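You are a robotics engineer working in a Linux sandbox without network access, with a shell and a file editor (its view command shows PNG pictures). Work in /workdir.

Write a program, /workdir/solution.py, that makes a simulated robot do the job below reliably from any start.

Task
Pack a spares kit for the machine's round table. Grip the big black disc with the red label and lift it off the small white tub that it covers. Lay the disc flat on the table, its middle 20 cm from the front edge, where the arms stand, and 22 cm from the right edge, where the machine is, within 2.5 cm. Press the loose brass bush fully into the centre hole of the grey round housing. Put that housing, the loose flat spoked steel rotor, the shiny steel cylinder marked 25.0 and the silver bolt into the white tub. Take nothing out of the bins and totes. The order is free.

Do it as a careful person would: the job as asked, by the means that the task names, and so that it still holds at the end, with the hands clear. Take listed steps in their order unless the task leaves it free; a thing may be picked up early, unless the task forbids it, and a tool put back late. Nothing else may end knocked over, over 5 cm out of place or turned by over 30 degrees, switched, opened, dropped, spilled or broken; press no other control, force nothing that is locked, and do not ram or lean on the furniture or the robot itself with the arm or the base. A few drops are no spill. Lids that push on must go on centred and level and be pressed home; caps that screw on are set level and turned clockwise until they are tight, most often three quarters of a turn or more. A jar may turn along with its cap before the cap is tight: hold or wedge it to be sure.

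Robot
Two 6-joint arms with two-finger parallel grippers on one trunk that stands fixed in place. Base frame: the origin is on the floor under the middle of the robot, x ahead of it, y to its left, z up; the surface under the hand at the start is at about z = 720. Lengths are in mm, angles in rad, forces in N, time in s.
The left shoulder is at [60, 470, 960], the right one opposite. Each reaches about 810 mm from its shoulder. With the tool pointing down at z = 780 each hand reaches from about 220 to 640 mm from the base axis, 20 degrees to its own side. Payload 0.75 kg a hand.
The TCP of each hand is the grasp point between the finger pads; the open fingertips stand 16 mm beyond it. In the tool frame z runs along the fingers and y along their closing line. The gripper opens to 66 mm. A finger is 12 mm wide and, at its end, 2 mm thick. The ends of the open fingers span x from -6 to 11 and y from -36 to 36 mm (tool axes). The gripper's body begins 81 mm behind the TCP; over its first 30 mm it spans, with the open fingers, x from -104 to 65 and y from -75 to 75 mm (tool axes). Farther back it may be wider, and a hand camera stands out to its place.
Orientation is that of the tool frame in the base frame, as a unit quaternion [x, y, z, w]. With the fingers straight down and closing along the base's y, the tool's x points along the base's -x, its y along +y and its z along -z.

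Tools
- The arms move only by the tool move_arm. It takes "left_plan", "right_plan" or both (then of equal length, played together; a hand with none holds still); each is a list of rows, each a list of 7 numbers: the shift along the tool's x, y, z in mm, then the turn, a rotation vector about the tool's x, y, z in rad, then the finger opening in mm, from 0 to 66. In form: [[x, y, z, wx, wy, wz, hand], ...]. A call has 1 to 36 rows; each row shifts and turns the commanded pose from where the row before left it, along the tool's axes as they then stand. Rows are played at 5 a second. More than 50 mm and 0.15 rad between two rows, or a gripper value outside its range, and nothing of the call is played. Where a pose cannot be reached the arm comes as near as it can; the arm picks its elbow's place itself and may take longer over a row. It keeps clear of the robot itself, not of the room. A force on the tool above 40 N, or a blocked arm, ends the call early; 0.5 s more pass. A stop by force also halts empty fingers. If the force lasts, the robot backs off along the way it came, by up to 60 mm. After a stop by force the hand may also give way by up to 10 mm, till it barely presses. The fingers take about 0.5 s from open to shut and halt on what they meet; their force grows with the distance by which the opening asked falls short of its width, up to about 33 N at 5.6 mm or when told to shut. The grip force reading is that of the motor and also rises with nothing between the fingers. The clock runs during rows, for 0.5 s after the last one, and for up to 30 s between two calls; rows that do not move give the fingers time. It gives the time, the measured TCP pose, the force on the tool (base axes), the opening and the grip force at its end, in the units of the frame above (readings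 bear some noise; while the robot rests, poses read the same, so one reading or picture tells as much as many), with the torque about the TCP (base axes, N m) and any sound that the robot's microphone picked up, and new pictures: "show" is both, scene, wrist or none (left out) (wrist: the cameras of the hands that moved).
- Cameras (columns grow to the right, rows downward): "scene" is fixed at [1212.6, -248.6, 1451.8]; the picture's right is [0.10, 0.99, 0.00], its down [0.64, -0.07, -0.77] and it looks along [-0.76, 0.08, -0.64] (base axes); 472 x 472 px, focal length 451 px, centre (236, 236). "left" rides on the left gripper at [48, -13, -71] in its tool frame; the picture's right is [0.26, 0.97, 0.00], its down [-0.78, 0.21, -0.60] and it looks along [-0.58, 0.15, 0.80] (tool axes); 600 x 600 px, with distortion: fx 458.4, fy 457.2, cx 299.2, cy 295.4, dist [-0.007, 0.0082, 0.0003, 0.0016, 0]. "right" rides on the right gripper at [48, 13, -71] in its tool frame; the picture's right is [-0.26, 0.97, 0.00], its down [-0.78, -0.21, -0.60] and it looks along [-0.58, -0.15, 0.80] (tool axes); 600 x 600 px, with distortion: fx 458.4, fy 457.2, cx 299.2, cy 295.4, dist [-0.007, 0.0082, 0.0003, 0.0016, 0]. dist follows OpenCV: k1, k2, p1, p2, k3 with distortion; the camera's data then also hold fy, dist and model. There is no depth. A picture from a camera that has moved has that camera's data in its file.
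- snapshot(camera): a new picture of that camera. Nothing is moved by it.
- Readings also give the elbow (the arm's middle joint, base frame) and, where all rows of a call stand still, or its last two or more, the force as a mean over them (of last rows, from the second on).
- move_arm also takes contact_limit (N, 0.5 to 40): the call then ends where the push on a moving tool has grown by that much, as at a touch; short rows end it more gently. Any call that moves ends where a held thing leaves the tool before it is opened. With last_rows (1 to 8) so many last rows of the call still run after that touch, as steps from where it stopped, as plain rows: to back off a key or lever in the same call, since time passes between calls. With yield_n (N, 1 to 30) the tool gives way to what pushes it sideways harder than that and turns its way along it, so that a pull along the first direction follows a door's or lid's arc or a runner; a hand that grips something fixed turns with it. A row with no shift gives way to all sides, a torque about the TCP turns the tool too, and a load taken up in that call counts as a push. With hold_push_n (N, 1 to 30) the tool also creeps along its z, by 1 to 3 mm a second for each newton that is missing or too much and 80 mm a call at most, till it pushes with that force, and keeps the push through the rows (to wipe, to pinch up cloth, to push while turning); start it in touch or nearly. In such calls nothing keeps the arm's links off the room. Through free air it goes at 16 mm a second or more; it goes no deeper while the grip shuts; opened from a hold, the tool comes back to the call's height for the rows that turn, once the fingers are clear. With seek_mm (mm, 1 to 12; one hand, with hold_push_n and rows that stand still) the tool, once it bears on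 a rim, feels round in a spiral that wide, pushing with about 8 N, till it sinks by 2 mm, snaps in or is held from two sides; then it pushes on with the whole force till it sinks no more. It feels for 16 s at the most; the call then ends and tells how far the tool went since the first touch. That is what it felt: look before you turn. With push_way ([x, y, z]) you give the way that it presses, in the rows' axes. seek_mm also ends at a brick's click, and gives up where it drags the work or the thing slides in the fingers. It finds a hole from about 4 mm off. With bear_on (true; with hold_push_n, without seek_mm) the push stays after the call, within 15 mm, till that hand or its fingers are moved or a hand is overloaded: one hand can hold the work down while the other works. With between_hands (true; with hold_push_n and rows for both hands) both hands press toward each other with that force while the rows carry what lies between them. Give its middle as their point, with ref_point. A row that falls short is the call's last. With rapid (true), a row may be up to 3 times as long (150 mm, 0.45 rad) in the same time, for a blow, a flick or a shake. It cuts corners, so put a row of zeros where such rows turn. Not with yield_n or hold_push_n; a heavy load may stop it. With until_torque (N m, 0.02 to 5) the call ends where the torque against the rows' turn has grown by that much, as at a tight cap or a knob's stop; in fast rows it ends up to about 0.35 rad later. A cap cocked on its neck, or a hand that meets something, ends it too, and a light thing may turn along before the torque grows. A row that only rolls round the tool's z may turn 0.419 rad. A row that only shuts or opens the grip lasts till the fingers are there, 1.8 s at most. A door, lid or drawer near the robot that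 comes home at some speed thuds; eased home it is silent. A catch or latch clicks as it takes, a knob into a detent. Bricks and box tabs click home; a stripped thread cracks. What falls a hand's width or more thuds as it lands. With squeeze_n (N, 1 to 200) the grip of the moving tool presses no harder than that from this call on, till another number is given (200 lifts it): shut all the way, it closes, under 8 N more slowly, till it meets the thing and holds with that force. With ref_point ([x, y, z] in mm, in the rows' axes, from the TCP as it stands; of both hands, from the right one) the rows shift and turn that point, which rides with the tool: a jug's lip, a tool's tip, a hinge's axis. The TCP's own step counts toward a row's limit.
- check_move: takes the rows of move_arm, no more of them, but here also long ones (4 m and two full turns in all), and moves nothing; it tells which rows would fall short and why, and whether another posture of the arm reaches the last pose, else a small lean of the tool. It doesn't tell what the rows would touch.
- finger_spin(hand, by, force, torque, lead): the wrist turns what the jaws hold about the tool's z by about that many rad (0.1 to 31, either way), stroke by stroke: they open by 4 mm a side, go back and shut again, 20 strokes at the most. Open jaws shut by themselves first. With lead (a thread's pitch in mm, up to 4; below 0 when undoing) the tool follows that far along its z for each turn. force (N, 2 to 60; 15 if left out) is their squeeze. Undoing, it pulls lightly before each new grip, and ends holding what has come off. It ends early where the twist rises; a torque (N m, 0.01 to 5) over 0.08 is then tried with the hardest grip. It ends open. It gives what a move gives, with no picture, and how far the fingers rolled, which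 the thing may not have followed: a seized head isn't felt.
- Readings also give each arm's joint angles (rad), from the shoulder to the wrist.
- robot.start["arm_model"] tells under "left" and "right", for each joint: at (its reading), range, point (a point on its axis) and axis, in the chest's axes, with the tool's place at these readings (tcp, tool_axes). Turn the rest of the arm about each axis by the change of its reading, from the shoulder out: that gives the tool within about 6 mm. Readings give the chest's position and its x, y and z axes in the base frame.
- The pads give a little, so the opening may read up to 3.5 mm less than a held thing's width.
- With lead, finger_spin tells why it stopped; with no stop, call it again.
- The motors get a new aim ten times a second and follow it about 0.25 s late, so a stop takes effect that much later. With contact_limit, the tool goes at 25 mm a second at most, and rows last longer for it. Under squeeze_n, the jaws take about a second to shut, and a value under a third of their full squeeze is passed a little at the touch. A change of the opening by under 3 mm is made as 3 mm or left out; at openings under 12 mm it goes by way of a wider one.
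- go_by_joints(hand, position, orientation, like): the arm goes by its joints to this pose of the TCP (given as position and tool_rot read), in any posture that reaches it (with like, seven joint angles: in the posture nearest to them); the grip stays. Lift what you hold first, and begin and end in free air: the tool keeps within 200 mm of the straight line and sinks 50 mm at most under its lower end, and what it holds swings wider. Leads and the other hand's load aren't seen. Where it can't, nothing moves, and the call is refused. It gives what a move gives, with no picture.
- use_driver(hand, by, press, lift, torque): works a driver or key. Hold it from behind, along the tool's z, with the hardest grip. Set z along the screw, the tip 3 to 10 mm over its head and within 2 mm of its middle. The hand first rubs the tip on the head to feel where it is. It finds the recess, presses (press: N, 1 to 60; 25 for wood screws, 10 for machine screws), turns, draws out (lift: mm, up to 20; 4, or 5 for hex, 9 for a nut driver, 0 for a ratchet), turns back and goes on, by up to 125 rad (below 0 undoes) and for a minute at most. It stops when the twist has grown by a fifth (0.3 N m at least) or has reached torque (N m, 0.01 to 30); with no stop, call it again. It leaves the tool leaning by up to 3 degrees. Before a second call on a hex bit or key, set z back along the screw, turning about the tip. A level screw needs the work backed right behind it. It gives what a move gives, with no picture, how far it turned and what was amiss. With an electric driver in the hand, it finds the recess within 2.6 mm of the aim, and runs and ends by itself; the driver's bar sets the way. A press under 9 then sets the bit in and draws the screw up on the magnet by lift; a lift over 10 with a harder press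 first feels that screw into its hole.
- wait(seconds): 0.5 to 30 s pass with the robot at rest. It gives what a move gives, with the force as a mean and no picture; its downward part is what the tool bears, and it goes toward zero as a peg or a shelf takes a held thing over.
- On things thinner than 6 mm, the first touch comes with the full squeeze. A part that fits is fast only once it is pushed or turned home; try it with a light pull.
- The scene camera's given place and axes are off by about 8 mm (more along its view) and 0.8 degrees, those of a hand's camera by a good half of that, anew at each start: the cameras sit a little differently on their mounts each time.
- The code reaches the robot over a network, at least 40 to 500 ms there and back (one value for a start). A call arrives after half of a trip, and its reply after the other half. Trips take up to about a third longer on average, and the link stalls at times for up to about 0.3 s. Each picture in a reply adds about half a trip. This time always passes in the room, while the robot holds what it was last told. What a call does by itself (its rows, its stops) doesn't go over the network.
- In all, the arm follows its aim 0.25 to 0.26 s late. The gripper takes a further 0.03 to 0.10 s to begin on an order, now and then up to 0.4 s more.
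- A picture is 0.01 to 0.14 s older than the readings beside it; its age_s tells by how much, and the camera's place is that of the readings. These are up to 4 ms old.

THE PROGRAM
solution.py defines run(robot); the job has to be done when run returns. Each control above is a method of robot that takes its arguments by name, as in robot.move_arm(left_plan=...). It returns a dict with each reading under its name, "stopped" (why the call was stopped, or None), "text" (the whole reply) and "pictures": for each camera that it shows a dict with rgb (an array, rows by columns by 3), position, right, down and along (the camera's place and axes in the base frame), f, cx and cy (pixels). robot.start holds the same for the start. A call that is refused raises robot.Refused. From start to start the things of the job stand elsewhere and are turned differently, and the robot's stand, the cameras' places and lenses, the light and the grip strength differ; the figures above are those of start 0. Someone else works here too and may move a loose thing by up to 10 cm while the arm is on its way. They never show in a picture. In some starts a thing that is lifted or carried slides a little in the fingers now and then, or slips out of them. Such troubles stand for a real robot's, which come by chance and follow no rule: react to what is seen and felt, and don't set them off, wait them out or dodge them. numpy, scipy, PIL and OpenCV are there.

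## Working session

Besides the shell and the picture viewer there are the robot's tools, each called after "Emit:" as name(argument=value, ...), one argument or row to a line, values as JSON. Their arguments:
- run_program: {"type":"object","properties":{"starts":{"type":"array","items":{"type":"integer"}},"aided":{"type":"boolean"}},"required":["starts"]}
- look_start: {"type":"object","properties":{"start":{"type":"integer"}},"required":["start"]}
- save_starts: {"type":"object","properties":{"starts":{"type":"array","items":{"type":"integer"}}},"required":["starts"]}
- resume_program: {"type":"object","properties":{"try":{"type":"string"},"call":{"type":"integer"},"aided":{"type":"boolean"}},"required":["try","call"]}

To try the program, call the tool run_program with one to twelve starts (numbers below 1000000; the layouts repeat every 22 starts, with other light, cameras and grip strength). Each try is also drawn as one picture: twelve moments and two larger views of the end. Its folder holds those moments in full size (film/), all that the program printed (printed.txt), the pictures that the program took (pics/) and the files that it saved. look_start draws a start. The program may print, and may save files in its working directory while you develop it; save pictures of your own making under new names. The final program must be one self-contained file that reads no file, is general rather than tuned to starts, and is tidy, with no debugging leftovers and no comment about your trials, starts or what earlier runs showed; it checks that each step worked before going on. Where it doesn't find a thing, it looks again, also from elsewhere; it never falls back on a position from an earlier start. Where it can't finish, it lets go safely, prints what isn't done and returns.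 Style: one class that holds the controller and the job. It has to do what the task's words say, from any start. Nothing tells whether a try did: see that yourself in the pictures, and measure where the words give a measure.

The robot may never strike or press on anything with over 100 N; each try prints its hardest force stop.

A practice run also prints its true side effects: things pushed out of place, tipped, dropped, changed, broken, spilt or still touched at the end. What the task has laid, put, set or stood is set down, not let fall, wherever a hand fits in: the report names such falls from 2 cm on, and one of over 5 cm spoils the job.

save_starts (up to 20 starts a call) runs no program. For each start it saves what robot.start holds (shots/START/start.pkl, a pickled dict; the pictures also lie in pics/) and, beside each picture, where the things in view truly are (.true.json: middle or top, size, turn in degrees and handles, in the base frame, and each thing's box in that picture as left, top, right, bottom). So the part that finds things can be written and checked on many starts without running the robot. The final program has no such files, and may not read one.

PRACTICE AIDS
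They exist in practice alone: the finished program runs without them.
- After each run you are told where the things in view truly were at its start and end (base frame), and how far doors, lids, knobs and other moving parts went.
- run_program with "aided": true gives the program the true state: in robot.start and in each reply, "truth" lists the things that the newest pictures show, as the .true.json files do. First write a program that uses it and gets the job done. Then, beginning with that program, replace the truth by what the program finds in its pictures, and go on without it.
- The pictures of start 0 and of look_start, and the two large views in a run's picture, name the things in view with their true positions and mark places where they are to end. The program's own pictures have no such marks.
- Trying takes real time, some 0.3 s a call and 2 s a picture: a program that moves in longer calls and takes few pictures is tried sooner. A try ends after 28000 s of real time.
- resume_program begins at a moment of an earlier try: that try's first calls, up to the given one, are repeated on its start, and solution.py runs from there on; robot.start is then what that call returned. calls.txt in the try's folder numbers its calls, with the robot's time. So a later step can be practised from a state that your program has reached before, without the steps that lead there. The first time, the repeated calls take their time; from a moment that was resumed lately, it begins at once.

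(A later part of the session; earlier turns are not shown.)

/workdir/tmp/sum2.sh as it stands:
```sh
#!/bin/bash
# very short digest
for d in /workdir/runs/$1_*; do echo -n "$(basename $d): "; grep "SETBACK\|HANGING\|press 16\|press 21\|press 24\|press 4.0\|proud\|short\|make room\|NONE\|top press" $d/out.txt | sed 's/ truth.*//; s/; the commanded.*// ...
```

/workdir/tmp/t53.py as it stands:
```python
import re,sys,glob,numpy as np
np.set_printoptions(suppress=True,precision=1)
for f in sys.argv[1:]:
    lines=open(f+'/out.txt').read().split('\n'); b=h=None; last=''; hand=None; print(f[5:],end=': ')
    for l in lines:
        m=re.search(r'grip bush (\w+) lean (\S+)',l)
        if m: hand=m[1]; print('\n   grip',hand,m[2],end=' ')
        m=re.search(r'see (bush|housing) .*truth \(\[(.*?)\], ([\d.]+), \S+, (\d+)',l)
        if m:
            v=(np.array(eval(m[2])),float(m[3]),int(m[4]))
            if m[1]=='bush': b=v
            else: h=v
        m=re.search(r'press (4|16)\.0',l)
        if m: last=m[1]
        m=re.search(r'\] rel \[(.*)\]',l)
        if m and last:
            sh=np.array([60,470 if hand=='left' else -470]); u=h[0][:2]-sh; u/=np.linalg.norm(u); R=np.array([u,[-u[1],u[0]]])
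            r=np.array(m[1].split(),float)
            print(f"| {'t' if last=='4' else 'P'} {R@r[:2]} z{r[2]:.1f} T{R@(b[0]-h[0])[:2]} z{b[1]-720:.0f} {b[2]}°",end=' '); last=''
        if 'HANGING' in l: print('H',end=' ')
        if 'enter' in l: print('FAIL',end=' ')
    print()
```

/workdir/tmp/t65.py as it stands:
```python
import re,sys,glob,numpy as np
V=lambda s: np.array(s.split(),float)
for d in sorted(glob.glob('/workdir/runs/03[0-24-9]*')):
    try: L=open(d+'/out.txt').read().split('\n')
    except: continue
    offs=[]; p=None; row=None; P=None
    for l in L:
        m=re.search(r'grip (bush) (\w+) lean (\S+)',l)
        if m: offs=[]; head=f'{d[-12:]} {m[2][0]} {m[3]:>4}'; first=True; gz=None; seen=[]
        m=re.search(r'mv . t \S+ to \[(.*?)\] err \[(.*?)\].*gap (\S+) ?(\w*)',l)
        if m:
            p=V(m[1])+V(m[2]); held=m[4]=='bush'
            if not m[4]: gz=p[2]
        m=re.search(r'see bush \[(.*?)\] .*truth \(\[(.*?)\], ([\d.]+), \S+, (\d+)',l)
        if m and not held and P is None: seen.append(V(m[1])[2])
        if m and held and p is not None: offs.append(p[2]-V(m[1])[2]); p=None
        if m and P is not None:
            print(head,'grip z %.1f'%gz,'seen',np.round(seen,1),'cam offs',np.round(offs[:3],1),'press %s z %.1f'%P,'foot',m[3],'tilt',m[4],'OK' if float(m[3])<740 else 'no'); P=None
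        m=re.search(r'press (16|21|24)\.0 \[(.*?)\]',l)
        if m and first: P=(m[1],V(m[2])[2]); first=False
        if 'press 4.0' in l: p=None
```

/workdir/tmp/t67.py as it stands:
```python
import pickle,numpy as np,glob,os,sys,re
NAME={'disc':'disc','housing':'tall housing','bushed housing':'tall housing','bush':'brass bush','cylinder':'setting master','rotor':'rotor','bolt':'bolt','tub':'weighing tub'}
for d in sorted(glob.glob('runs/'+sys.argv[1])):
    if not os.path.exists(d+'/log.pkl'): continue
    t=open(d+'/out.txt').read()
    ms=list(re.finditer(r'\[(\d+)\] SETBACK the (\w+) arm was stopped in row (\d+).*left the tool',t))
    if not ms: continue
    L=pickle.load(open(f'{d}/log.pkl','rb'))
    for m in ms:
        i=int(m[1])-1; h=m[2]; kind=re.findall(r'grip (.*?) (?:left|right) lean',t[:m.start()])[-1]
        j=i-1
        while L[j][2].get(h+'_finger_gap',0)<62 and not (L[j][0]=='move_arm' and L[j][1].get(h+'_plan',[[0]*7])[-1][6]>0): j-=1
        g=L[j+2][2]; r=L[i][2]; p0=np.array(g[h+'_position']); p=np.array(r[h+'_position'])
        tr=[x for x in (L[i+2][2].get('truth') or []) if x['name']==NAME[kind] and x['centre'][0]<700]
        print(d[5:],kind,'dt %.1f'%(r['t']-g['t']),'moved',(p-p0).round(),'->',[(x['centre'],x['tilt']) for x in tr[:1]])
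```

```bash
cd /workdir; bash tmp/sum2.sh 038 | cut -c1-300 | grep .; python3 tmp/t65.py | grep 038_; python3 tmp/t53.py runs/038_start247 | cut -c1-700;  python3 tmp/t67.py '038*'
```

```text
038_start242: t t P H tp [-2.2 -5.9 0.2] pr0.3T s3 s2 s4 [172] no-rotor [174] no-rotor s0 
038_start243: t P tp [-0.6 2.4 0.2] pr0.23T s2 s0 s0 s2 [198] no-rotor 
038_start244: t P tp [-0.3 -0. 1. ] pr0.17T s3 s0 s4 [171] no-rotor s0 
038_start245: t t H tp [-1.3 2.5 3.2] pr1.44F tp [-1.4 2.6 1.6] pr0.35T s0 s0 s0 s4 
038_start246: t P tp [-0.8 3.2 0.5] pr0.43T s0 s0 s1 [177] SETBACK the held thing left the tool [183] no-rotor s0 [203] no-rotor 
038_start247: t t P t P21 t P24 [95] SETBACK the bush doesn't enter the hole t t P tp [-0.2 -0.7 -0.1] pr0.05T s2 s0 s1 s0 [252] no-rotor 
038_start248: t H tp [-1.4 1.3 -0.2] pr0.28T s2 [119] no-cylinder s0 s2 s3 
038_start249: [57] SETBACK the left arm was stopped in row 9 (left hand): the held thing left the tool t P tp [-1.4 4.7 -0.5] pr0.15T s0 s1 s0 [196] SETBACK the held thing left the tool [202] no-rotor s0 
038_start250: t P tp [-0.4 3.1 -0.1] pr0.01T [79] no-bolt s0 s0 s0 s0 [187] no-rotor 
038_start251: t P H tp [-3.6 -5.3 0.3] pr0.12T s1 s-0 s2 s1 
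038_start252: t t P tp [ 0.6 0. -1.5] pr0.25T s1 s1 s0 [162] no-rotor [180] no-rotor [182] no-rotor s1 
038_start242 r 10.0 grip z 747.4 seen [716.5 721.5] cam offs [25.3 25.7 25.7] press 16 z 764.0 foot 737.0 tilt 4 OK
038_start243 l 10.0 grip z 745.4 seen [717.3 720. ] cam offs [25.  24.6] press 16 z 762.5 foot 737.0 tilt 0 OK
038_start244 l  0.0 grip z 745.4 seen [716.9 719.5] cam offs [25.9 26.2] press 16 z 762.7 foot 737.0 tilt 0 OK
038_start246 l 10.0 grip z 745.5 seen [719.9 722.1] cam offs [23.1 23.1] press 16 z 761.8 foot 739.0 tilt 1 OK
038_start247 l  0.0 grip z 745.7 seen [718.2 721.9] cam offs [22.5 22.4 23.9] press 16 z 766.4 foot 741.0 tilt 3 no
038_start247 l  0.0 grip z 744.6 seen [715.9 720.7] cam offs [23.4 24.3 25.7] press 16 z 763.5 foot 737.0 tilt 0 OK
038_start249 l 10.0 grip z 747.2 seen [717.4 720.2] cam offs [26.8 26.6] press 16 z 764.0 foot 739.0 tilt 0 OK
038_start250 l  5.0 grip z 745.2 seen [717.7 720.6] cam offs [24.6 23.8] press 16 z 761.3 foot 737.0 tilt 0 OK
038_start251 r  5.0 grip z 744.7 seen [719.8 721.2] cam offs [23.2 22.1] press 16 z 763.1 foot 739.0 tilt 2 OK
038_start252 l 10.0 grip z 744.0 seen [717.3 719.3] cam offs [23.5 24.2 25.5] press 16 z 762.2 foot 739.0 tilt 1 OK
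038_start247: 
   grip left 0.0 | t [1.6 0. ] z24.3 T[ 3.6 -0. ] z22 0° | t [0.3 0.3] z23.4 T[1.4 0.3] z22 0° | P [0.2 0.1] z23.7 T[ 2.2 -0.3] z21 3° | t [ 0.3 -0.4] z24.7 T[ 2.2 -0.3] z21 3° | t [ 0.5 -0.2] z25.4 T[ 3.6 -0. ] z20 7° FAIL 
   grip left 0.0 | t [ 3.3 -0.5] z23.7 T[ 3.6 -0. ] z22 0° | t [-0.6  0. ] z21.5 T[0. 0.] z20 0° | P [-0.6 -0.1] z18.3 T[0. 0.] z17 0° 
038_start246 rotor dt 7.5 moved [ 98. -83.  77.] -> [([395.0, -59.0, 726.0], 0)]
038_start249 bush dt 5.3 moved [-31. -81.  20.] -> [([364.0, 72.0, 726.0], 0)]
038_start249 rotor dt 4.6 moved [ 11. -11.  13.] -> [([327.0, -3.0, 726.0], 0)]
```

Emit:
run_program(
  starts=[253,254,255,256,257,258,259,260,261,262,263],
  aided=true,
)

```text
start 253: the program ran to its end; ended at 530 s after 212 calls; force stops 0; side effects: none; picture: runs/039_start253/film.png
truly, at the start (base frame, mm): disc middle [490.0, -127.0, 773.0], turned -90.0 degrees; tall housing middle [355.0, -24.0, 735.0], turned -179.0 degrees; rotor middle [357.0, 189.0, 726.0], turned 91.0 degrees; weighing tub middle [490.0, -127.0, 750.0], turned -90.0 degrees; setting master middle [500.0, 200.0, 732.0], turned -89.0 degrees; bolt middle [350.0, -171.0, 729.0], turned 166.0 degrees; brass bush middle [380.0, 33.0, 726.0], turned -90.0 degrees; parts scale tare button middle [344.0, 298.0, 739.0], slid to -0.0 (shut 0.0, open 2.0); parts scale middle [430.0, 353.0, 729.0], turned -90.0 degrees
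truly, at the end (base frame, mm): disc middle [474.0, -322.0, 748.0], turned -117.0 degrees; stores table top [470.0, -100.0, 720.0], turned -90.0 degrees; tall housing middle [504.0, -135.0, 739.0], turned 121.0 degrees; rotor middle [462.0, -130.0, 755.0], turned 16.0 degrees; weighing tub middle [480.0, -132.0, 750.0], turned -91.0 degrees; setting master middle [456.0, -130.0, 736.0], turned 154.0 degrees; parts scale tare button middle [344.0, 298.0, 739.0], slid to -0.0 (shut 0.0, open 2.0); parts scale middle [430.0, 353.0, 729.0], turned -90.0 degrees; brass bush middle [504.0, -135.0, 747.0], turned -127.0 degrees
truly, parts that move: parts scale tare button slides from 0 (shut) to 2 (open) mm: -0 at the start, -0 to -0 on the way, -0 at the end
Setback: the disc lies off its place
The kit is packed.

start 254: the program ran to its end; ended at 239 s after 102 calls; force stops 0; side effects: bolt was let fall 3 cm into its place; picture: runs/039_start254/film.png
truly, at the start (base frame, mm): disc middle [497.0, 0.0, 773.0], turned -90.0 degrees; tall housing middle [341.0, 95.0, 735.0], turned -174.0 degrees; rotor middle [394.0, 282.0, 726.0], turned 105.0 degrees; weighing tub middle [497.0, 0.0, 750.0], turned -90.0 degrees; setting master middle [456.0, 152.0, 732.0], turned -1.0 degrees; bolt middle [393.0, -125.0, 729.0], turned 36.0 degrees; parts scale tare button middle [351.0, 425.0, 739.0], slid to -0.0 (shut 0.0, open 2.0); brass bush middle [387.0, 160.0, 726.0], turned -90.0 degrees; parts scale middle [437.0, 480.0, 729.0], turned -90.0 degrees
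truly, at the end (base frame, mm): disc middle [498.0, 2.0, 773.0], turned -90.0 degrees; tall housing middle [336.0, 99.0, 735.0], turned -175.0 degrees; rotor middle [394.0, 282.0, 726.0], turned 105.0 degrees; weighing tub middle [498.0, 2.0, 750.0], turned -90.0 degrees; setting master middle [456.0, 152.0, 732.0], turned -1.0 degrees; bolt middle [453.0, -95.0, 727.0], turned -22.0 degrees; parts scale tare button middle [351.0, 425.0, 739.0], slid to -0.0 (shut 0.0, open 2.0); parts scale middle [437.0, 480.0, 729.0], turned -90.0 degrees; brass bush middle [336.0, 99.0, 743.0], turned -99.0 degrees
truly, parts that move: parts scale tare button slides from 0 (shut) to 2 (open) mm: -0 at the start, -0 to -0 on the way, -0 at the end
Setback: the bolt is not between the fingers
Setback: the right arm was stopped in row 5 (right hand): the held thing left the tool; the commanded pose is now the measured one
Setback: no hand gets at the bolt
Setback: no hand gets at the bolt
Setback: no hand gets at the bolt
Setback: no hand gets at the bolt
Setback: no hand gets at the bolt
Not done: laying the disc, packing the bolt, packing the cylinder, packing the bushed housing, packing the rotor

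start 255: the program ran to its end; ended at 635 s after 243 calls; force stops 0; side effects: none; picture: runs/039_start255/film.png
truly, at the start (base frame, mm): disc middle [540.0, -146.0, 773.0], turned -90.0 degrees; tall housing middle [491.0, -12.0, 735.0], turned 90.0 degrees; rotor middle [583.0, 143.0, 726.0], turned -102.0 degrees; weighing tub middle [540.0, -146.0, 750.0], turned -90.0 degrees; setting master middle [547.0, 62.0, 732.0], turned 171.0 degrees; bolt middle [399.0, -317.0, 729.0], turned -79.0 degrees; brass bush middle [430.0, 14.0, 726.0], turned -90.0 degrees; parts scale tare button middle [394.0, 279.0, 739.0], slid to -0.0 (shut 0.0, open 2.0); parts scale middle [480.0, 334.0, 729.0], turned -90.0 degrees
truly, at the end (base frame, mm): disc middle [525.0, -328.0, 748.0], turned -109.0 degrees; stores table top [520.0, -100.0, 720.0], turned -90.0 degrees; tall housing middle [562.0, -150.0, 739.0], turned 52.0 degrees; rotor middle [519.0, -144.0, 755.0], turned 177.0 degrees; weighing tub middle [538.0, -147.0, 750.0], turned -92.0 degrees; setting master middle [515.0, -141.0, 736.0], turned 101.0 degrees; parts scale tare button middle [394.0, 279.0, 739.0], slid to -0.0 (shut 0.0, open 2.0); parts scale middle [480.0, 334.0, 729.0], turned -90.0 degrees; brass bush middle [562.0, -150.0, 747.0], turned -160.0 degrees
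truly, parts that move: parts scale tare button slides from 0 (shut) to 2 (open) mm: -0 at the start, -0 to -0 on the way, -0 at the end
The kit is packed.

start 256: the program ran to its end; ended at 522 s after 217 calls; force stops 0; side effects: none; picture: runs/039_start256/film.png
truly, at the start (base frame, mm): disc middle [494.0, 0.0, 773.0], turned -90.0 degrees; stores table top [320.0, -50.0, 720.0], turned -90.0 degrees; tall housing middle [272.0, 138.0, 735.0], turned -44.0 degrees; rotor middle [354.0, 278.0, 726.0], turned 41.0 degrees; weighing tub middle [494.0, 0.0, 750.0], turned -90.0 degrees; setting master middle [483.0, 218.0, 732.0], turned -142.0 degrees; bolt middle [273.0, 0.0, 729.0], turned 126.0 degrees; brass bush middle [384.0, 160.0, 726.0], turned -90.0 degrees; parts scale tare button middle [348.0, 425.0, 739.0], slid to -0.0 (shut 0.0, open 2.0); parts scale middle [434.0, 480.0, 729.0], turned -90.0 degrees
truly, at the end (base frame, mm): disc middle [332.0, -282.0, 748.0], turned -147.0 degrees; stores table top [320.0, -50.0, 720.0], turned -90.0 degrees; tall housing middle [495.0, 22.0, 739.0], turned -51.0 degrees; rotor middle [500.0, -20.0, 757.0], turned 126.0 degrees; weighing tub middle [496.0, -1.0, 750.0], turned -86.0 degrees; setting master middle [500.0, -24.0, 736.0], turned -143.0 degrees; parts scale tare button middle [348.0, 425.0, 739.0], slid to -0.0 (shut 0.0, open 2.0); parts scale middle [434.0, 480.0, 729.0], turned -90.0 degrees
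truly, parts that move: parts scale tare button slides from 0 (shut) to 2 (open) mm: -0 at the start, -0 to -0 on the way, -0 at the end
The kit is packed.

start 257: the program ran to its end; ended at 556 s after 208 calls; force stops 0; side effects: none; picture: runs/039_start257/film.png
truly, at the start (base frame, mm): disc middle [521.0, -50.0, 773.0], turned -90.0 degrees; stores table top [370.0, -100.0, 720.0], turned -90.0 degrees; tall housing middle [294.0, 66.0, 735.0], turned -10.0 degrees; rotor middle [390.0, 250.0, 726.0], turned -50.0 degrees; weighing tub middle [521.0, -50.0, 750.0], turned -90.0 degrees; setting master middle [543.0, 226.0, 732.0], turned -140.0 degrees; bolt middle [362.0, -172.0, 729.0], turned -120.0 degrees; brass bush middle [411.0, 110.0, 726.0], turned -90.0 degrees; parts scale tare button middle [375.0, 375.0, 739.0], slid to -0.0 (shut 0.0, open 2.0); parts scale middle [461.0, 430.0, 729.0], turned -90.0 degrees
truly, at the end (base frame, mm): disc middle [372.0, -330.0, 748.0], turned -154.0 degrees; stores table top [370.0, -100.0, 720.0], turned -90.0 degrees; tall housing middle [544.0, -58.0, 739.0], turned -78.0 degrees; rotor middle [502.0, -48.0, 755.0], turned -138.0 degrees; weighing tub middle [520.0, -52.0, 750.0], turned -97.0 degrees; parts scale tare button middle [375.0, 375.0, 739.0], slid to -0.0 (shut 0.0, open 2.0); parts scale middle [461.0, 430.0, 729.0], turned -90.0 degrees
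truly, parts that move: parts scale tare button slides from 0 (shut) to 2 (open) mm: -0 at the start, -0 to -0 on the way, -0 at the end
The kit is packed.

start 258: the program ran to its end; ended at 553 s after 241 calls; force stops 0; side effects: none; picture: runs/039_start258/film.png
truly, at the start (base frame, mm): disc middle [478.0, -50.0, 773.0], turned -90.0 degrees; tall housing middle [348.0, 28.0, 735.0], turned 3.0 degrees; rotor middle [400.0, 282.0, 726.0], turned -13.0 degrees; weighing tub middle [478.0, -50.0, 750.0], turned -90.0 degrees; setting master middle [537.0, 151.0, 732.0], turned -132.0 degrees; bolt middle [336.0, -190.0, 729.0], turned -88.0 degrees; brass bush middle [368.0, 110.0, 726.0], turned -90.0 degrees; parts scale tare button middle [332.0, 375.0, 739.0], slid to -0.0 (shut 0.0, open 2.0); parts scale middle [418.0, 430.0, 729.0], turned -90.0 degrees
truly, at the end (base frame, mm): disc middle [525.0, -328.0, 748.0], turned -118.0 degrees; stores table top [520.0, -100.0, 720.0], turned -90.0 degrees; tall housing middle [498.0, -55.0, 739.0], turned -78.0 degrees; rotor middle [456.0, -47.0, 755.0], turned -131.0 degrees; weighing tub middle [474.0, -49.0, 750.0], turned -93.0 degrees; parts scale tare button middle [332.0, 375.0, 739.0], slid to -0.0 (shut 0.0, open 2.0); parts scale middle [418.0, 430.0, 729.0], turned -90.0 degrees
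truly, parts that move: parts scale tare button slides from 0 (shut) to 2 (open) mm: -0 at the start, -0 to -0 on the way, -0 at the end
Setback: the left arm was stopped in row 7 (left hand): the held thing left the tool; the commanded pose is now the measured one
The kit is packed.

start 259: the program ran to its end; ended at 560 s after 227 calls; force stops 0; side effects: none; picture: runs/039_start259/film.png
truly, at the start (base frame, mm): disc middle [521.0, 0.0, 773.0], turned -90.0 degrees; stores table top [320.0, -50.0, 720.0], turned -90.0 degrees; tall housing middle [260.0, 100.0, 735.0], turned 147.0 degrees; rotor middle [402.0, 344.0, 726.0], turned 144.0 degrees; weighing tub middle [521.0, 0.0, 750.0], turned -90.0 degrees; setting master middle [489.0, 295.0, 732.0], turned -71.0 degrees; bolt middle [269.0, 3.0, 729.0], turned -136.0 degrees; brass bush middle [411.0, 160.0, 726.0], turned -90.0 degrees; parts scale tare button middle [375.0, 425.0, 739.0], slid to -0.0 (shut 0.0, open 2.0); bin middle [750.0, -90.0, 800.0], turned -90.0 degrees; parts scale middle [461.0, 480.0, 729.0], turned -90.0 degrees
truly, at the end (base frame, mm): disc middle [323.0, -277.0, 748.0], turned -54.0 degrees; stores table top [320.0, -50.0, 720.0], turned -90.0 degrees; tall housing middle [514.0, 23.0, 739.0], turned 133.0 degrees; rotor middle [523.0, -18.0, 758.0], turned 139.0 degrees; weighing tub middle [519.0, 0.0, 750.0], turned -88.0 degrees; setting master middle [523.0, -23.0, 736.0], turned -79.0 degrees; parts scale tare button middle [375.0, 425.0, 739.0], slid to -0.0 (shut 0.0, open 2.0); parts scale middle [461.0, 480.0, 729.0], turned -90.0 degrees
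truly, parts that move: parts scale tare button slides from 0 (shut) to 2 (open) mm: -0 at the start, -0 to -0 on the way, -0 at the end
The kit is packed.

start 260: the program ran to its end; ended at 468 s after 192 calls; force stops 0; side effects: none; picture: runs/039_start260/film.png
truly, at the start (base frame, mm): disc middle [440.0, -74.0, 773.0], turned -90.0 degrees; stores table top [420.0, -50.0, 720.0], turned -90.0 degrees; tall housing middle [271.0, 45.0, 735.0], turned 178.0 degrees; rotor middle [277.0, 163.0, 726.0], turned -58.0 degrees; weighing tub middle [440.0, -74.0, 750.0], turned -90.0 degrees; setting master middle [606.0, 95.0, 732.0], turned 27.0 degrees; bolt middle [243.0, -250.0, 729.0], turned -151.0 degrees; brass bush middle [330.0, 86.0, 726.0], turned -90.0 degrees; parts scale tare button middle [294.0, 351.0, 739.0], slid to -0.0 (shut 0.0, open 2.0)
truly, at the end (base frame, mm): disc middle [421.0, -277.0, 748.0], turned -108.0 degrees; stores table top [420.0, -50.0, 720.0], turned -90.0 degrees; tall housing middle [429.0, -52.0, 739.0], turned -102.0 degrees; rotor middle [431.0, -96.0, 758.0], turned -72.0 degrees; weighing tub middle [430.0, -76.0, 750.0], turned -90.0 degrees; setting master middle [435.0, -99.0, 736.0], turned 86.0 degrees; parts scale tare button middle [294.0, 351.0, 739.0], slid to -0.0 (shut 0.0, open 2.0); parts scale middle [380.0, 406.0, 729.0], turned -90.0 degrees
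truly, parts that move: parts scale tare button slides from 0 (shut) to 2 (open) mm: -0 at the start, -0 to -0 on the way, -0 at the end
The kit is packed.

start 261: the program ran to its end; ended at 583 s after 254 calls; force stops 0; side effects: none; picture: runs/039_start261/film.png
truly, at the start (base frame, mm): disc middle [536.0, 0.0, 773.0], turned -90.0 degrees; stores table top [420.0, -50.0, 720.0], turned -90.0 degrees; tall housing middle [307.0, 126.0, 735.0], turned -161.0 degrees; rotor middle [466.0, 322.0, 726.0], turned -1.0 degrees; weighing tub middle [536.0, 0.0, 750.0], turned -90.0 degrees; setting master middle [478.0, 194.0, 732.0], turned 92.0 degrees; bolt middle [403.0, -136.0, 729.0], turned 58.0 degrees; brass bush middle [426.0, 160.0, 726.0], turned -90.0 degrees; parts scale tare button middle [390.0, 425.0, 739.0], slid to -0.0 (shut 0.0, open 2.0); parts scale middle [476.0, 480.0, 729.0], turned -90.0 degrees
truly, at the end (base frame, mm): disc middle [417.0, -278.0, 748.0], turned -137.0 degrees; stores table top [420.0, -50.0, 720.0], turned -90.0 degrees; tall housing middle [524.0, 23.0, 739.0], turned 171.0 degrees; rotor middle [538.0, -14.0, 755.0], turned 77.0 degrees; weighing tub middle [533.0, 1.0, 750.0], turned -80.0 degrees; setting master middle [540.0, -20.0, 736.0], turned -178.0 degrees; parts scale tare button middle [390.0, 425.0, 739.0], slid to -0.0 (shut 0.0, open 2.0); parts scale middle [476.0, 480.0, 729.0], turned -90.0 degrees
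truly, parts that move: parts scale tare button slides from 0 (shut) to 2 (open) mm: -0 at the start, -0 to -0 on the way, -0 at the end
Setback: the right arm was stopped in row 5 (right hand): the held thing left the tool; the commanded pose is now the measured one
The kit is packed.

start 262: the program ran to its end; ended at 561 s after 207 calls; force stops 0; side effects: none; picture: runs/039_start262/film.png
truly, at the start (base frame, mm): disc middle [440.0, -15.0, 773.0], turned -90.0 degrees; stores table top [420.0, -100.0, 720.0], turned -90.0 degrees; tall housing middle [257.0, 21.0, 735.0], turned 23.0 degrees; rotor middle [277.0, 267.0, 726.0], turned -173.0 degrees; weighing tub middle [440.0, -15.0, 750.0], turned -90.0 degrees; setting master middle [530.0, 232.0, 732.0], turned -153.0 degrees; bolt middle [245.0, -164.0, 729.0], turned -26.0 degrees; brass bush middle [330.0, 145.0, 726.0], turned -90.0 degrees; parts scale tare button middle [294.0, 410.0, 739.0], slid to -0.0 (shut 0.0, open 2.0)
truly, at the end (base frame, mm): disc middle [416.0, -334.0, 748.0], turned -164.0 degrees; tall housing middle [435.0, 7.0, 739.0], turned -33.0 degrees; rotor middle [441.0, -37.0, 755.0], turned -169.0 degrees; weighing tub middle [439.0, -17.0, 750.0], turned -89.0 degrees; setting master middle [445.0, -40.0, 736.0], turned -129.0 degrees; parts scale middle [380.0, 465.0, 729.0], turned -90.0 degrees
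truly, parts that move: parts scale tare button slides from 0 (shut) to 2 (open) mm: -0 at the start, -0 to -0 on the way, -0 at the end
The kit is packed.

start 263: the program ran to its end; ended at 642 s after 231 calls; force stops 0; side effects: none; picture: runs/039_start263/film.png
truly, at the start (base frame, mm): disc middle [617.0, -100.0, 773.0], turned -90.0 degrees; stores table top [420.0, -150.0, 720.0], turned -90.0 degrees; tall housing middle [437.0, 17.0, 735.0], turned 41.0 degrees; rotor middle [594.0, 234.0, 726.0], turned 148.0 degrees; weighing tub middle [617.0, -100.0, 750.0], turned -90.0 degrees; setting master middle [594.0, 46.0, 732.0], turned -75.0 degrees; bolt middle [557.0, -239.0, 729.0], turned 43.0 degrees; brass bush middle [507.0, 60.0, 726.0], turned -90.0 degrees; parts scale tare button middle [471.0, 325.0, 739.0], slid to -0.0 (shut 0.0, open 2.0)
truly, at the end (base frame, mm): disc middle [420.0, -381.0, 748.0], turned -140.0 degrees; stores table top [420.0, -150.0, 720.0], turned -90.0 degrees; tall housing middle [634.0, -100.0, 739.0], turned -27.0 degrees; rotor middle [591.0, -97.0, 758.0], turned 68.0 degrees; weighing tub middle [609.0, -98.0, 750.0], turned -92.0 degrees; setting master middle [586.0, -92.0, 736.0], turned -116.0 degrees; parts scale tare button middle [471.0, 325.0, 739.0], slid to -0.0 (shut 0.0, open 2.0); parts scale middle [557.0, 380.0, 729.0], turned -90.0 degrees
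truly, parts that move: parts scale tare button slides from 0 (shut) to 2 (open) mm: -0 at the start, -0 to -0 on the way, -0 at the end
The kit is packed.
```

```bash
cd /workdir; bash tmp/sum2.sh 039 | cut -c1-330 | grep .
```

```text
039_start253: t t P tp [-2.2 2.7 0.3] pr0.01T s0 s0 s0 s-0 [191] SETBACK the disc lies off its place 
039_start254: [31] SETBACK the bolt is not between the fingers [49] SETBACK the held thing left the tool [55] SETBACK no hand gets at the bolt [58] make room bolt {'housing': np.float64(195.3529724517299), 'bush': np.float64(252.7300127343812), 'cylinder': np.float64(224.09014862260653), 'rotor': np.float64(355.7261286022313)} [
039_start255: t P H tp [-3. 3. 0.9] pr0.16T s0 s0 s0 s0 
039_start256: t P tp [ 0.3 0.4 -0.3] pr-0.02T s0 [95] no-bolt s-0 s-0 s2 
039_start257: t P tp [ 0.3 -0. -0.6] pr-0.12T s1 s0 s0 [151] no-rotor [169] no-rotor [171] no-rotor s-0 [189] no-rotor 
039_start258: t P tp [-3.3 0.6 0.7] pr0.28T s1 [109] SETBACK the left arm was stopped in row 7 (left hand): the held thing left the tool s0 s0 s-0 
039_start259: t P tp [ 1.9 -1.3 0.2] pr0.31T [81] no-bolt s2 s0 s4 s4 
039_start260: t P tp [-0.5 1.8 0.2] pr-0.01T s1 s0 s1 s3 
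039_start261: t t P H tp [-0.8 1.3 0.4] pr1.18F tp [ 0. 0.3 -0.5] pr0.11T [105] SETBACK the held thing left the tool s0 [130] no-bolt s0 s1 [198] no-bushed housing s0 [234] no-rotor 
039_start262: t P tp [ 1. 1.6 -0. ] pr0.08T s3 [115] no-cylinder s0 s2 s-0 [188] no-rotor 
039_start263: t P tp [-2.1 3.1 -0. ] pr0.14T s1 s0 s1 s3 
```

```bash
cd /workdir && ls && wc -l src/*.py && cat runs/039_start254/out.txt | cut -c1-260 | head -150
```

```text
dev
pics
runs
shots
solution.py
src
start0
tmp
  159 src/a_geometry.py
  269 src/b_vision.py
  124 src/c_classify.py
  119 src/d_room.py
  264 src/e_control.py
  253 src/f_seeing.py
  156 src/g_planning.py
  505 src/h_job.py
 1849 total
[3]   mv l t 5.7 to [ 300.  420. 1000.] err [ 0.   0.3 -0.5] D 344 F [0.8, -0.7, -2.4] gap 66.0  
[4]   mv r t 10.3 to [ 333. -443. 1036.] err [-0.2 -0.4 -0.2] D 442 F [-2.7, -0.1, -2.1] gap 66.0  
[6]   mv r t 14.4 to [ 302. -229. 1038.] err [-0.1  0.3 -0.1] D 480 F [-2.0, -1.1, -1.6] gap 66.0  
[8]   mv r t 18.3 to [ 332. -102.  982.] err [ 0.3 -0.9 -0.4] D 539 F [-0.9, -1.8, -1.8] gap 66.0  
[10]   mv r t 23.1 to [ 480. -263.  962.] err [-0.7  0.2 -0.9] D 513 F [-7.2, -5.1, -4.2] gap 66.0  
[12]   mv r t 27.6 to [ 439. -328.  886.] err [-0.  -0.9 -0.5] D 480 F [-3.6, -0.4, -0.4] gap 66.0  
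[13] mount right namespace(shift=array([-0.2, -2.4,  3.2]), merit=np.float64(0.6666666666666667))
[14]   mv r t 35.9 to [ 300. -420. 1000.] err [0.8 0.6 0.4] D 344 F [1.3, 2.0, -2.8] gap 66.0  
[15]   mv l t 40.6 to [ 312.   77. 1019.] err [-0.5 -0.   0.5] D 571 F [-3.3, 5.1, -2.8] gap 66.0  
[17]   mv l t 44.6 to [346. 141. 949.] err [ 0.1 -0.5 -0.2] D 475 F [-0.4, -0.4, -1.9] gap 66.0  
[19]   mv l t 50.9 to [433. 264. 982.] err [-1.2 -0.3 -1.4] D 494 F [-5.7, 3.9, -5.6] gap 66.0  
[21]   mv l t 56.5 to [ 314.  309. 1037.] err [ 0.1 -0.4 -0.6] D 451 F [0.3, -0.8, -2.0] gap 66.0  
[22] mount left namespace(shift=array([-1.6,  1.9,  1.7]), merit=np.float64(0.6833333333333333))
[22] edges namespace(point=array([ 313. , -200.3,  720. ]), normal=array([-1., -0.,  0.])) namespace(point=array([ 463.9, -503.4,  720. ]), normal=array([ 0., -1.,  0.])) goal [ 513.1 -283.2  720. ] back 860.0 clutter 238
[22]     disc [492.4  -0.5 745. ] truth err [-4.6 -0.5]
[22]     housing [335.   93.4 720. ] truth err [-6.  -1.6]
[22]     bush [380.8 159.1 720. ] truth err [-6.2 -0.9]
[22]     cylinder [450.5 152.  720. ] truth err [-5.5 -0. ]
[22]     rotor [386.5 282.1 720. ] truth err [-7.5  0.1]
[22]     bolt [ 385.5 -126.6  720. ] truth err [-7.5 -1.6]
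[22]     left [-1.4  0.  -0.2  3.8  2.4  3. ] [0.3 2.  4.7] [ 0.1 -0.3 -0. ]
[22]     right [-0.7  0.5 -0.6  1.7  2.5  0.7] [-0.3 -2.   5.5] [0.1 0.3 0. ]
[22] grip disc right lean 26.0 yaw 47.35 cost 9.5 draw [-54.2 -58.8   0. ] ['bolt']
[22] grip bolt right lean 0.0 yaw 37.6 cost 0.73 draw [0. 0. 0.] []
[24]   mv l t 88.7 to [ 300.  420. 1000.] err [-0.3 -0.3  0.7] D 343 F [-2.7, 0.2, -4.5] gap 66.0  
[25]   mv r t 93.7 to [ 383. -128.  814.] err [0.8 0.3 0.2] D 475 F [3.5, 5.5, -0.9] gap 27.9  
[26]   see bolt [ 390.2 -124.7  720. ] yaw 40 fit 0.95 view 1.00 truth ([393.0, -125.0, 729.0], 720.0, 36.0, 0)
[26]       -> [ 390.2 -124.7  720. ]
[27]   mv r t 96.8 to [ 388. -127.  774.] err [-0.7 -1.1 -0.8] D 475 F [-3.7, -5.0, -1.9] gap 27.9  
[28]   mv r t 98.8 to [ 388. -127.  759.] err [0.4 1.6 0.4] D 476 F [3.1, 4.1, -1.1] gap 27.9  
[29]   mv r t 101.2 to [ 388. -127.  739.] err [-0.2 -0.8  0.6] D 475 F [-6.5, -6.6, 0.2] gap 27.9  
[31] SETBACK the bolt is not between the fingers
[34]   mv r t 109.2 to [ 389. -127.  790.] err [-0.3 -0.5 -2. ] D 477 F [4.1, 4.5, -1.8] gap 12.1  
[36]   mv r t 114.1 to [ 350. -134.  924.] err [-0.7 -1.3 -3.5] D 517 F [-1.6, -1.8, -2.9] gap 66.0  
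[37]   see bolt [ 459.6 -109.7  720. ] yaw 33 fit 0.88 view 1.00 truth ([468.0, -107.0, 729.0], 720.0, 35.0, 0)
[37]       -> [ 459.4 -110.3  720. ]
[37] grip disc right lean 26.0 yaw 47.38 cost 9.6 draw [-54.2 -58.9   0. ] ['bolt']
[37] grip bolt right lean 10.0 yaw 33.26 cost 7.98 draw [0. 0. 0.] []
[39]   mv r t 119.8 to [ 456. -138.  812.] err [0.7 0.5 1.8] D 482 F [6.5, 5.9, -0.9] gap 27.9  
[40]   see bolt [ 460.3 -110.7  720. ] yaw 33 fit 0.85 view 1.00 truth ([468.0, -107.0, 729.0], 720.0, 35.0, 0)
[40]       -> [ 460.3 -110.7  720. ]
[41]   mv r t 122.9 to [ 457. -127.  772.] err [-0.7  0.1  0.1] D 486 F [2.8, 1.8, -1.5] gap 27.9  
[42]   mv r t 124.9 to [ 457. -122.  758.] err [ 0.2 -1.2  0.6] D 489 F [-4.0, -4.1, -0.6] gap 27.9  
[43]   mv r t 127.4 to [ 458. -116.  738.] err [ 2.  -0.2  6. ] D 494 F [-7.3, -6.5, 5.1] gap 27.9  
[44]   mv r t 129.4 to [ 458. -116.  738.] err [3.  1.6 6.4] D 495 F [1.4, 0.8, 1.5] gap 27.9  
[47]   mv r t 134.4 to [ 461. -114.  758.] err [ 0.7  1.2 -0.6] D 495 F [7.3, 6.3, -2.8] gap 8.4 bolt 
[47] stopover bolt [ 375. -210.  720.]
[49] SETBACK the right arm was stopped in row 5 (right hand): the held thing left the tool; the commanded pose is now the measured one
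[52]   mv r t 142.0 to [ 463. -112.  820.] err [0.8 0.7 2.2] D 498 F [5.4, 4.1, 0.0] gap 12.1  
[54]   mv r t 146.9 to [ 391. -138.  913.] err [-0.9  0.2 -0.2] D 502 F [3.1, 2.5, -0.3] gap 66.0  
[55]   see bolt [445.9 -95.7 720. ] yaw 341 fit 1.00 view 1.00 truth ([453.0, -95.0, 727.0], 713.0, -22.0, 60)
[55]       -> [445.7 -96.2 720. ]
[55] grip disc right lean 26.0 yaw 47.38 cost 9.65 draw [-54.2 -58.9   0. ] ['bolt']
[55] SETBACK no hand gets at the bolt
[56]   mv r t 149.5 to [ 390. -138.  913.] err [ 0.5  0.6 -0.2] D 501 F [7.9, 8.5, 1.8] gap 66.0  
[57]   mv r t 151.4 to [ 377. -130.  913.] err [-0.7 -1.  -0.6] D 499 F [1.1, 0.0, -0.4] gap 66.0  
[58]   see bolt [445.8 -95.8 720. ] yaw 341 fit 0.99 view 1.00 truth ([453.0, -95.0, 727.0], 713.0, -22.0, 60)
[58]       -> [445.6 -96.1 720. ]
[58] make room bolt {'housing': np.float64(195.3529724517299), 'bush': np.float64(252.7300127343812), 'cylinder': np.float64(224.09014862260653), 'rotor': np.float64(355.7261286022313)}
[58] grip disc right lean 26.0 yaw 47.36 cost 9.65 draw [-54.2 -58.8   0. ] ['bolt']
[58] SETBACK no hand gets at the bolt
[59]   mv r t 154.2 to [ 376. -131.  913.] err [ 0.4  0.8 -0. ] D 499 F [6.5, 7.5, 1.2] gap 66.0  
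[60]   mv r t 156.2 to [ 377. -130.  913.] err [1.7 1.3 0.4] D 499 F [9.3, 10.0, 3.1] gap 66.0  
[61]   see bolt [445.6 -95.8 720. ] yaw 341 fit 0.99 view 1.00 truth ([453.0, -95.0, 727.0], 713.0, -22.0, 60)
[61]       -> [445.4 -96.  720. ]
[61] make room bolt {'housing': np.float64(195.22335557671292), 'bush': np.float64(252.6516642364366), 'cylinder': np.float64(224.06678663773388), 'rotor': np.float64(355.6665223873373)}
[61] grip disc right lean 26.0 yaw 47.35 cost 9.64 draw [-54.2 -58.8   0. ] ['bolt']
[61] SETBACK no hand gets at the bolt
[62]   mv r t 158.8 to [ 378. -129.  914.] err [-0.1 -0.1  0. ] D 499 F [-1.0, -0.4, -2.8] gap 66.0  
[63]   mv r t 160.8 to [ 376. -130.  913.] err [-1.1 -0.5 -0.6] D 498 F [-7.4, -9.1, -5.1] gap 66.0  
[64]   see bolt [444.9 -95.9 720. ] yaw 342 fit 1.00 view 1.00 truth ([453.0, -95.0, 727.0], 713.0, -22.0, 60)
[64]       -> [444.8 -96.1 720. ]
[64] make room bolt {'housing': np.float64(194.9978244964519), 'bush': np.float64(252.57010932162655), 'cylinder': np.float64(224.129637941269), 'rotor': np.float64(355.6349654778443)}
[64] grip disc right lean 26.0 yaw 47.38 cost 9.62 draw [-54.2 -58.9   0. ] ['bolt']
[64] SETBACK no hand gets at the bolt
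[65]   mv r t 163.4 to [ 375. -130.  913.] err [0.1 0.3 0.5] D 498 F [0.5, -0.9, -1.6] gap 66.0  
[66]   mv r t 165.4 to [ 376. -130.  913.] err [0.2 0.5 0.1] D 498 F [1.2, 0.9, -2.4] gap 66.0  
[67]   see bolt [444.9 -96.2 720. ] yaw 342 fit 0.99 view 1.00 truth ([453.0, -95.0, 727.0], 713.0, -22.0, 60)
[67]       -> [444.9 -96.3 720. ]
[67] make room bolt {'housing': np.float64(195.24413483913335), 'bush': np.float64(252.82518042235466), 'cylinder': np.float64(224.37449148385437), 'rotor': np.float64(355.8885589414719)}
[67] grip disc right lean 26.0 yaw 47.39 cost 9.59 draw [-54.2 -58.9   0. ] ['bolt']
[67] SETBACK no hand gets at the bolt
[68]   mv r t 168.1 to [ 376. -129.  913.] err [-0.1  0.   0.3] D 498 F [-3.6, -3.5, -2.8] gap 66.0  
[69]   mv r t 170.1 to [ 376. -130.  913.] err [ 0.1 -0.6  0.6] D 498 F [-4.1, -6.3, -3.5] gap 66.0  
[70]   see bolt [445.  -96.6 720. ] yaw 342 fit 0.99 view 1.00 truth ([453.0, -95.0, 727.0], 713.0, -22.0, 60)
[70]       -> [444.9 -96.7 720. ]
[70] make room bolt {'housing': np.float64(195.52691822423344), 'bush': np.float64(253.13554508569473), 'cylinder': np.float64(224.68876329946494), 'rotor': np.float64(356.202833983802)}
[70] grip bush left lean 0.0 yaw -44.1 cost 0.0 draw [0. 0. 0.] []
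[72]   mv r t 177.1 to [ 300. -420. 1000.] err [-0.3  0.4  0.2] D 343 F [-2.1, 0.8, -2.9] gap 66.0  
[73]   mv l t 181.7 to [383. 157. 835.] err [-1.4 -0.3 -1.4] D 456 F [3.2, -3.6, -0.6] gap 38.1  
[74]   see bush [382.1 159.2 718.9] yaw 0 fit 1.00 view 1.00 truth ([387.0, 160.0, 726.0], 720.0, -90.0, 0)
[74]       -> [381.5 159.  719.6]
[75]   mv l t 185.0 to [384. 157. 765.] err [-0.9 -0.7 -0.7] D 451 F [-5.5, 5.2, 0.2] gap 38.1  
[76]   see bush [380.7 159.4 720.4] yaw -0 fit 0.88 view 1.00 truth ([387.0, 160.0, 726.0], 720.0, -90.0, 0)
[76]       -> [380.7 159.2 720.2]
[77]   mv l t 187.9 to [383. 157. 745.] err [-1.   0.9 -1.8] D 450 F [-4.7, 5.2, -2.0] gap 38.1  
[80]   mv l t 192.9 to [383. 157. 757.] err [-1.3  0.6 -2.9] D 450 F [4.1, -4.8, -3.3] gap 19.2 bush 
[81]   mv l t 197.1 to [338.  90. 806.] err [ 0.  -0.3 -1.4] D 473 F [4.9, -7.9, -1.5] gap 19.2 bush 
[82]   see bush [336.7  91.7 781.7] yaw -0 fit 0.85 view 0.78 truth ([343.0, 93.0, 788.0], 781.0, -100.0, 0)
[82]   see housing [334.4  93.6 720.8] yaw -0 fit 0.93 view 0.83 truth ([341.0, 95.0, 735.0], 720.0, -174.0, 0)
[82]       -> [334.7  93.4 720.1]
[82] rel [ 2.1 -1.8 61.5]
[83]   mv l t 200.4 to [336.  91. 779.] err [-0.2 -0.7  0.2] D 470 F [1.5, -2.4, -2.9] gap 19.2 bush 
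[84]   see bush [335.   92.  756.3] yaw 0 fit 0.92 view 0.78 truth ([341.0, 94.0, 763.0], 756.0, -100.0, 0)
[84]   see housing [334.6  93.4 720.5] yaw -0 fit 0.94 view 0.60 truth ([341.0, 95.0, 735.0], 720.0, -174.0, 0)
[84]       -> [334.8  93.4 720.1]
[84] rel [ 0.3 -1.3 36.1]
[85]   mv l t 204.7 to [336.  91. 765.] err [-0.8 -0.1 -0.2] D 469 F [-3.3, 4.1, -1.5] gap 19.2 bush 
[86]   press 4.0 [335.1  91.7 763.5] [2.6, -5.1, 7.8]
[88]   see bush [333.4  93.8 740.8] yaw -0 fit 0.94 view 0.78 truth ([340.0, 95.0, 747.0], 740.0, -99.0, 0)
[88]   see housing [333.3  94.  720.5] yaw -0 fit 0.87 view 0.55 truth ([340.0, 95.0, 735.0], 720.0, -174.0, 0)
[88]       -> [333.8  93.8 720.2]
[88] rel [-0.  -0.  20.5]
[89]   press 16.0 [333.4  93.2 760. ] [2.5, -2.4, 14.9]
[91]   see bush [332.2  95.2 737. ] yaw 0 fit 0.96 view 0.78 truth ([338.0, 97.0, 744.0], 737.0, -99.0, 0)
[91]   see housing [332.   95.6 720. ] yaw -0 fit 0.93 view 0.51 truth ([338.0, 97.0, 735.0], 720.0, -174.0, 0)
[91]       -> [332.6  95.2 720. ]
[91] rel [ 0.2 -0.3 17. ]
[94]   mv l t 219.2 to [334.  93. 777.] err [-0.2 -0.  -1.2] D 469 F [6.4, -7.8, -2.2] gap 23.2  
[96]   mv l t 223.9 to [336.  90. 767.] err [-0.3 -0.   1.5] D 469 F [-1.7, 4.9, 1.2] gap 12.1  
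[97]   press 27.0 [335.   90.9 767.3] [1.3, -2.1, 25.4]
[98] top press [-1.8  1.   0.5]
[99]   mv l t 230.5 to [336.  90. 792.] err [ 1.1 -0.9  0.8] D 472 F [2.1, -5.0, -1.0] gap 12.1  
[101]   see bushed housing [330.3  96.7 720.2] yaw -0 fit 0.93 view 1.00 truth ([336.0, 99.0, 735.0], 720.0, -175.0, 0)
[101]       -> [330.6  96.5 720.1]
[101] proud 0.1 True [736.0, 749.0]
[102]   mv l t 238.5 to [ 300.  420. 1000.] err [1.1 0.6 0.1] D 344 F [2.4, 0.4, -4.0] gap 65.4  
```

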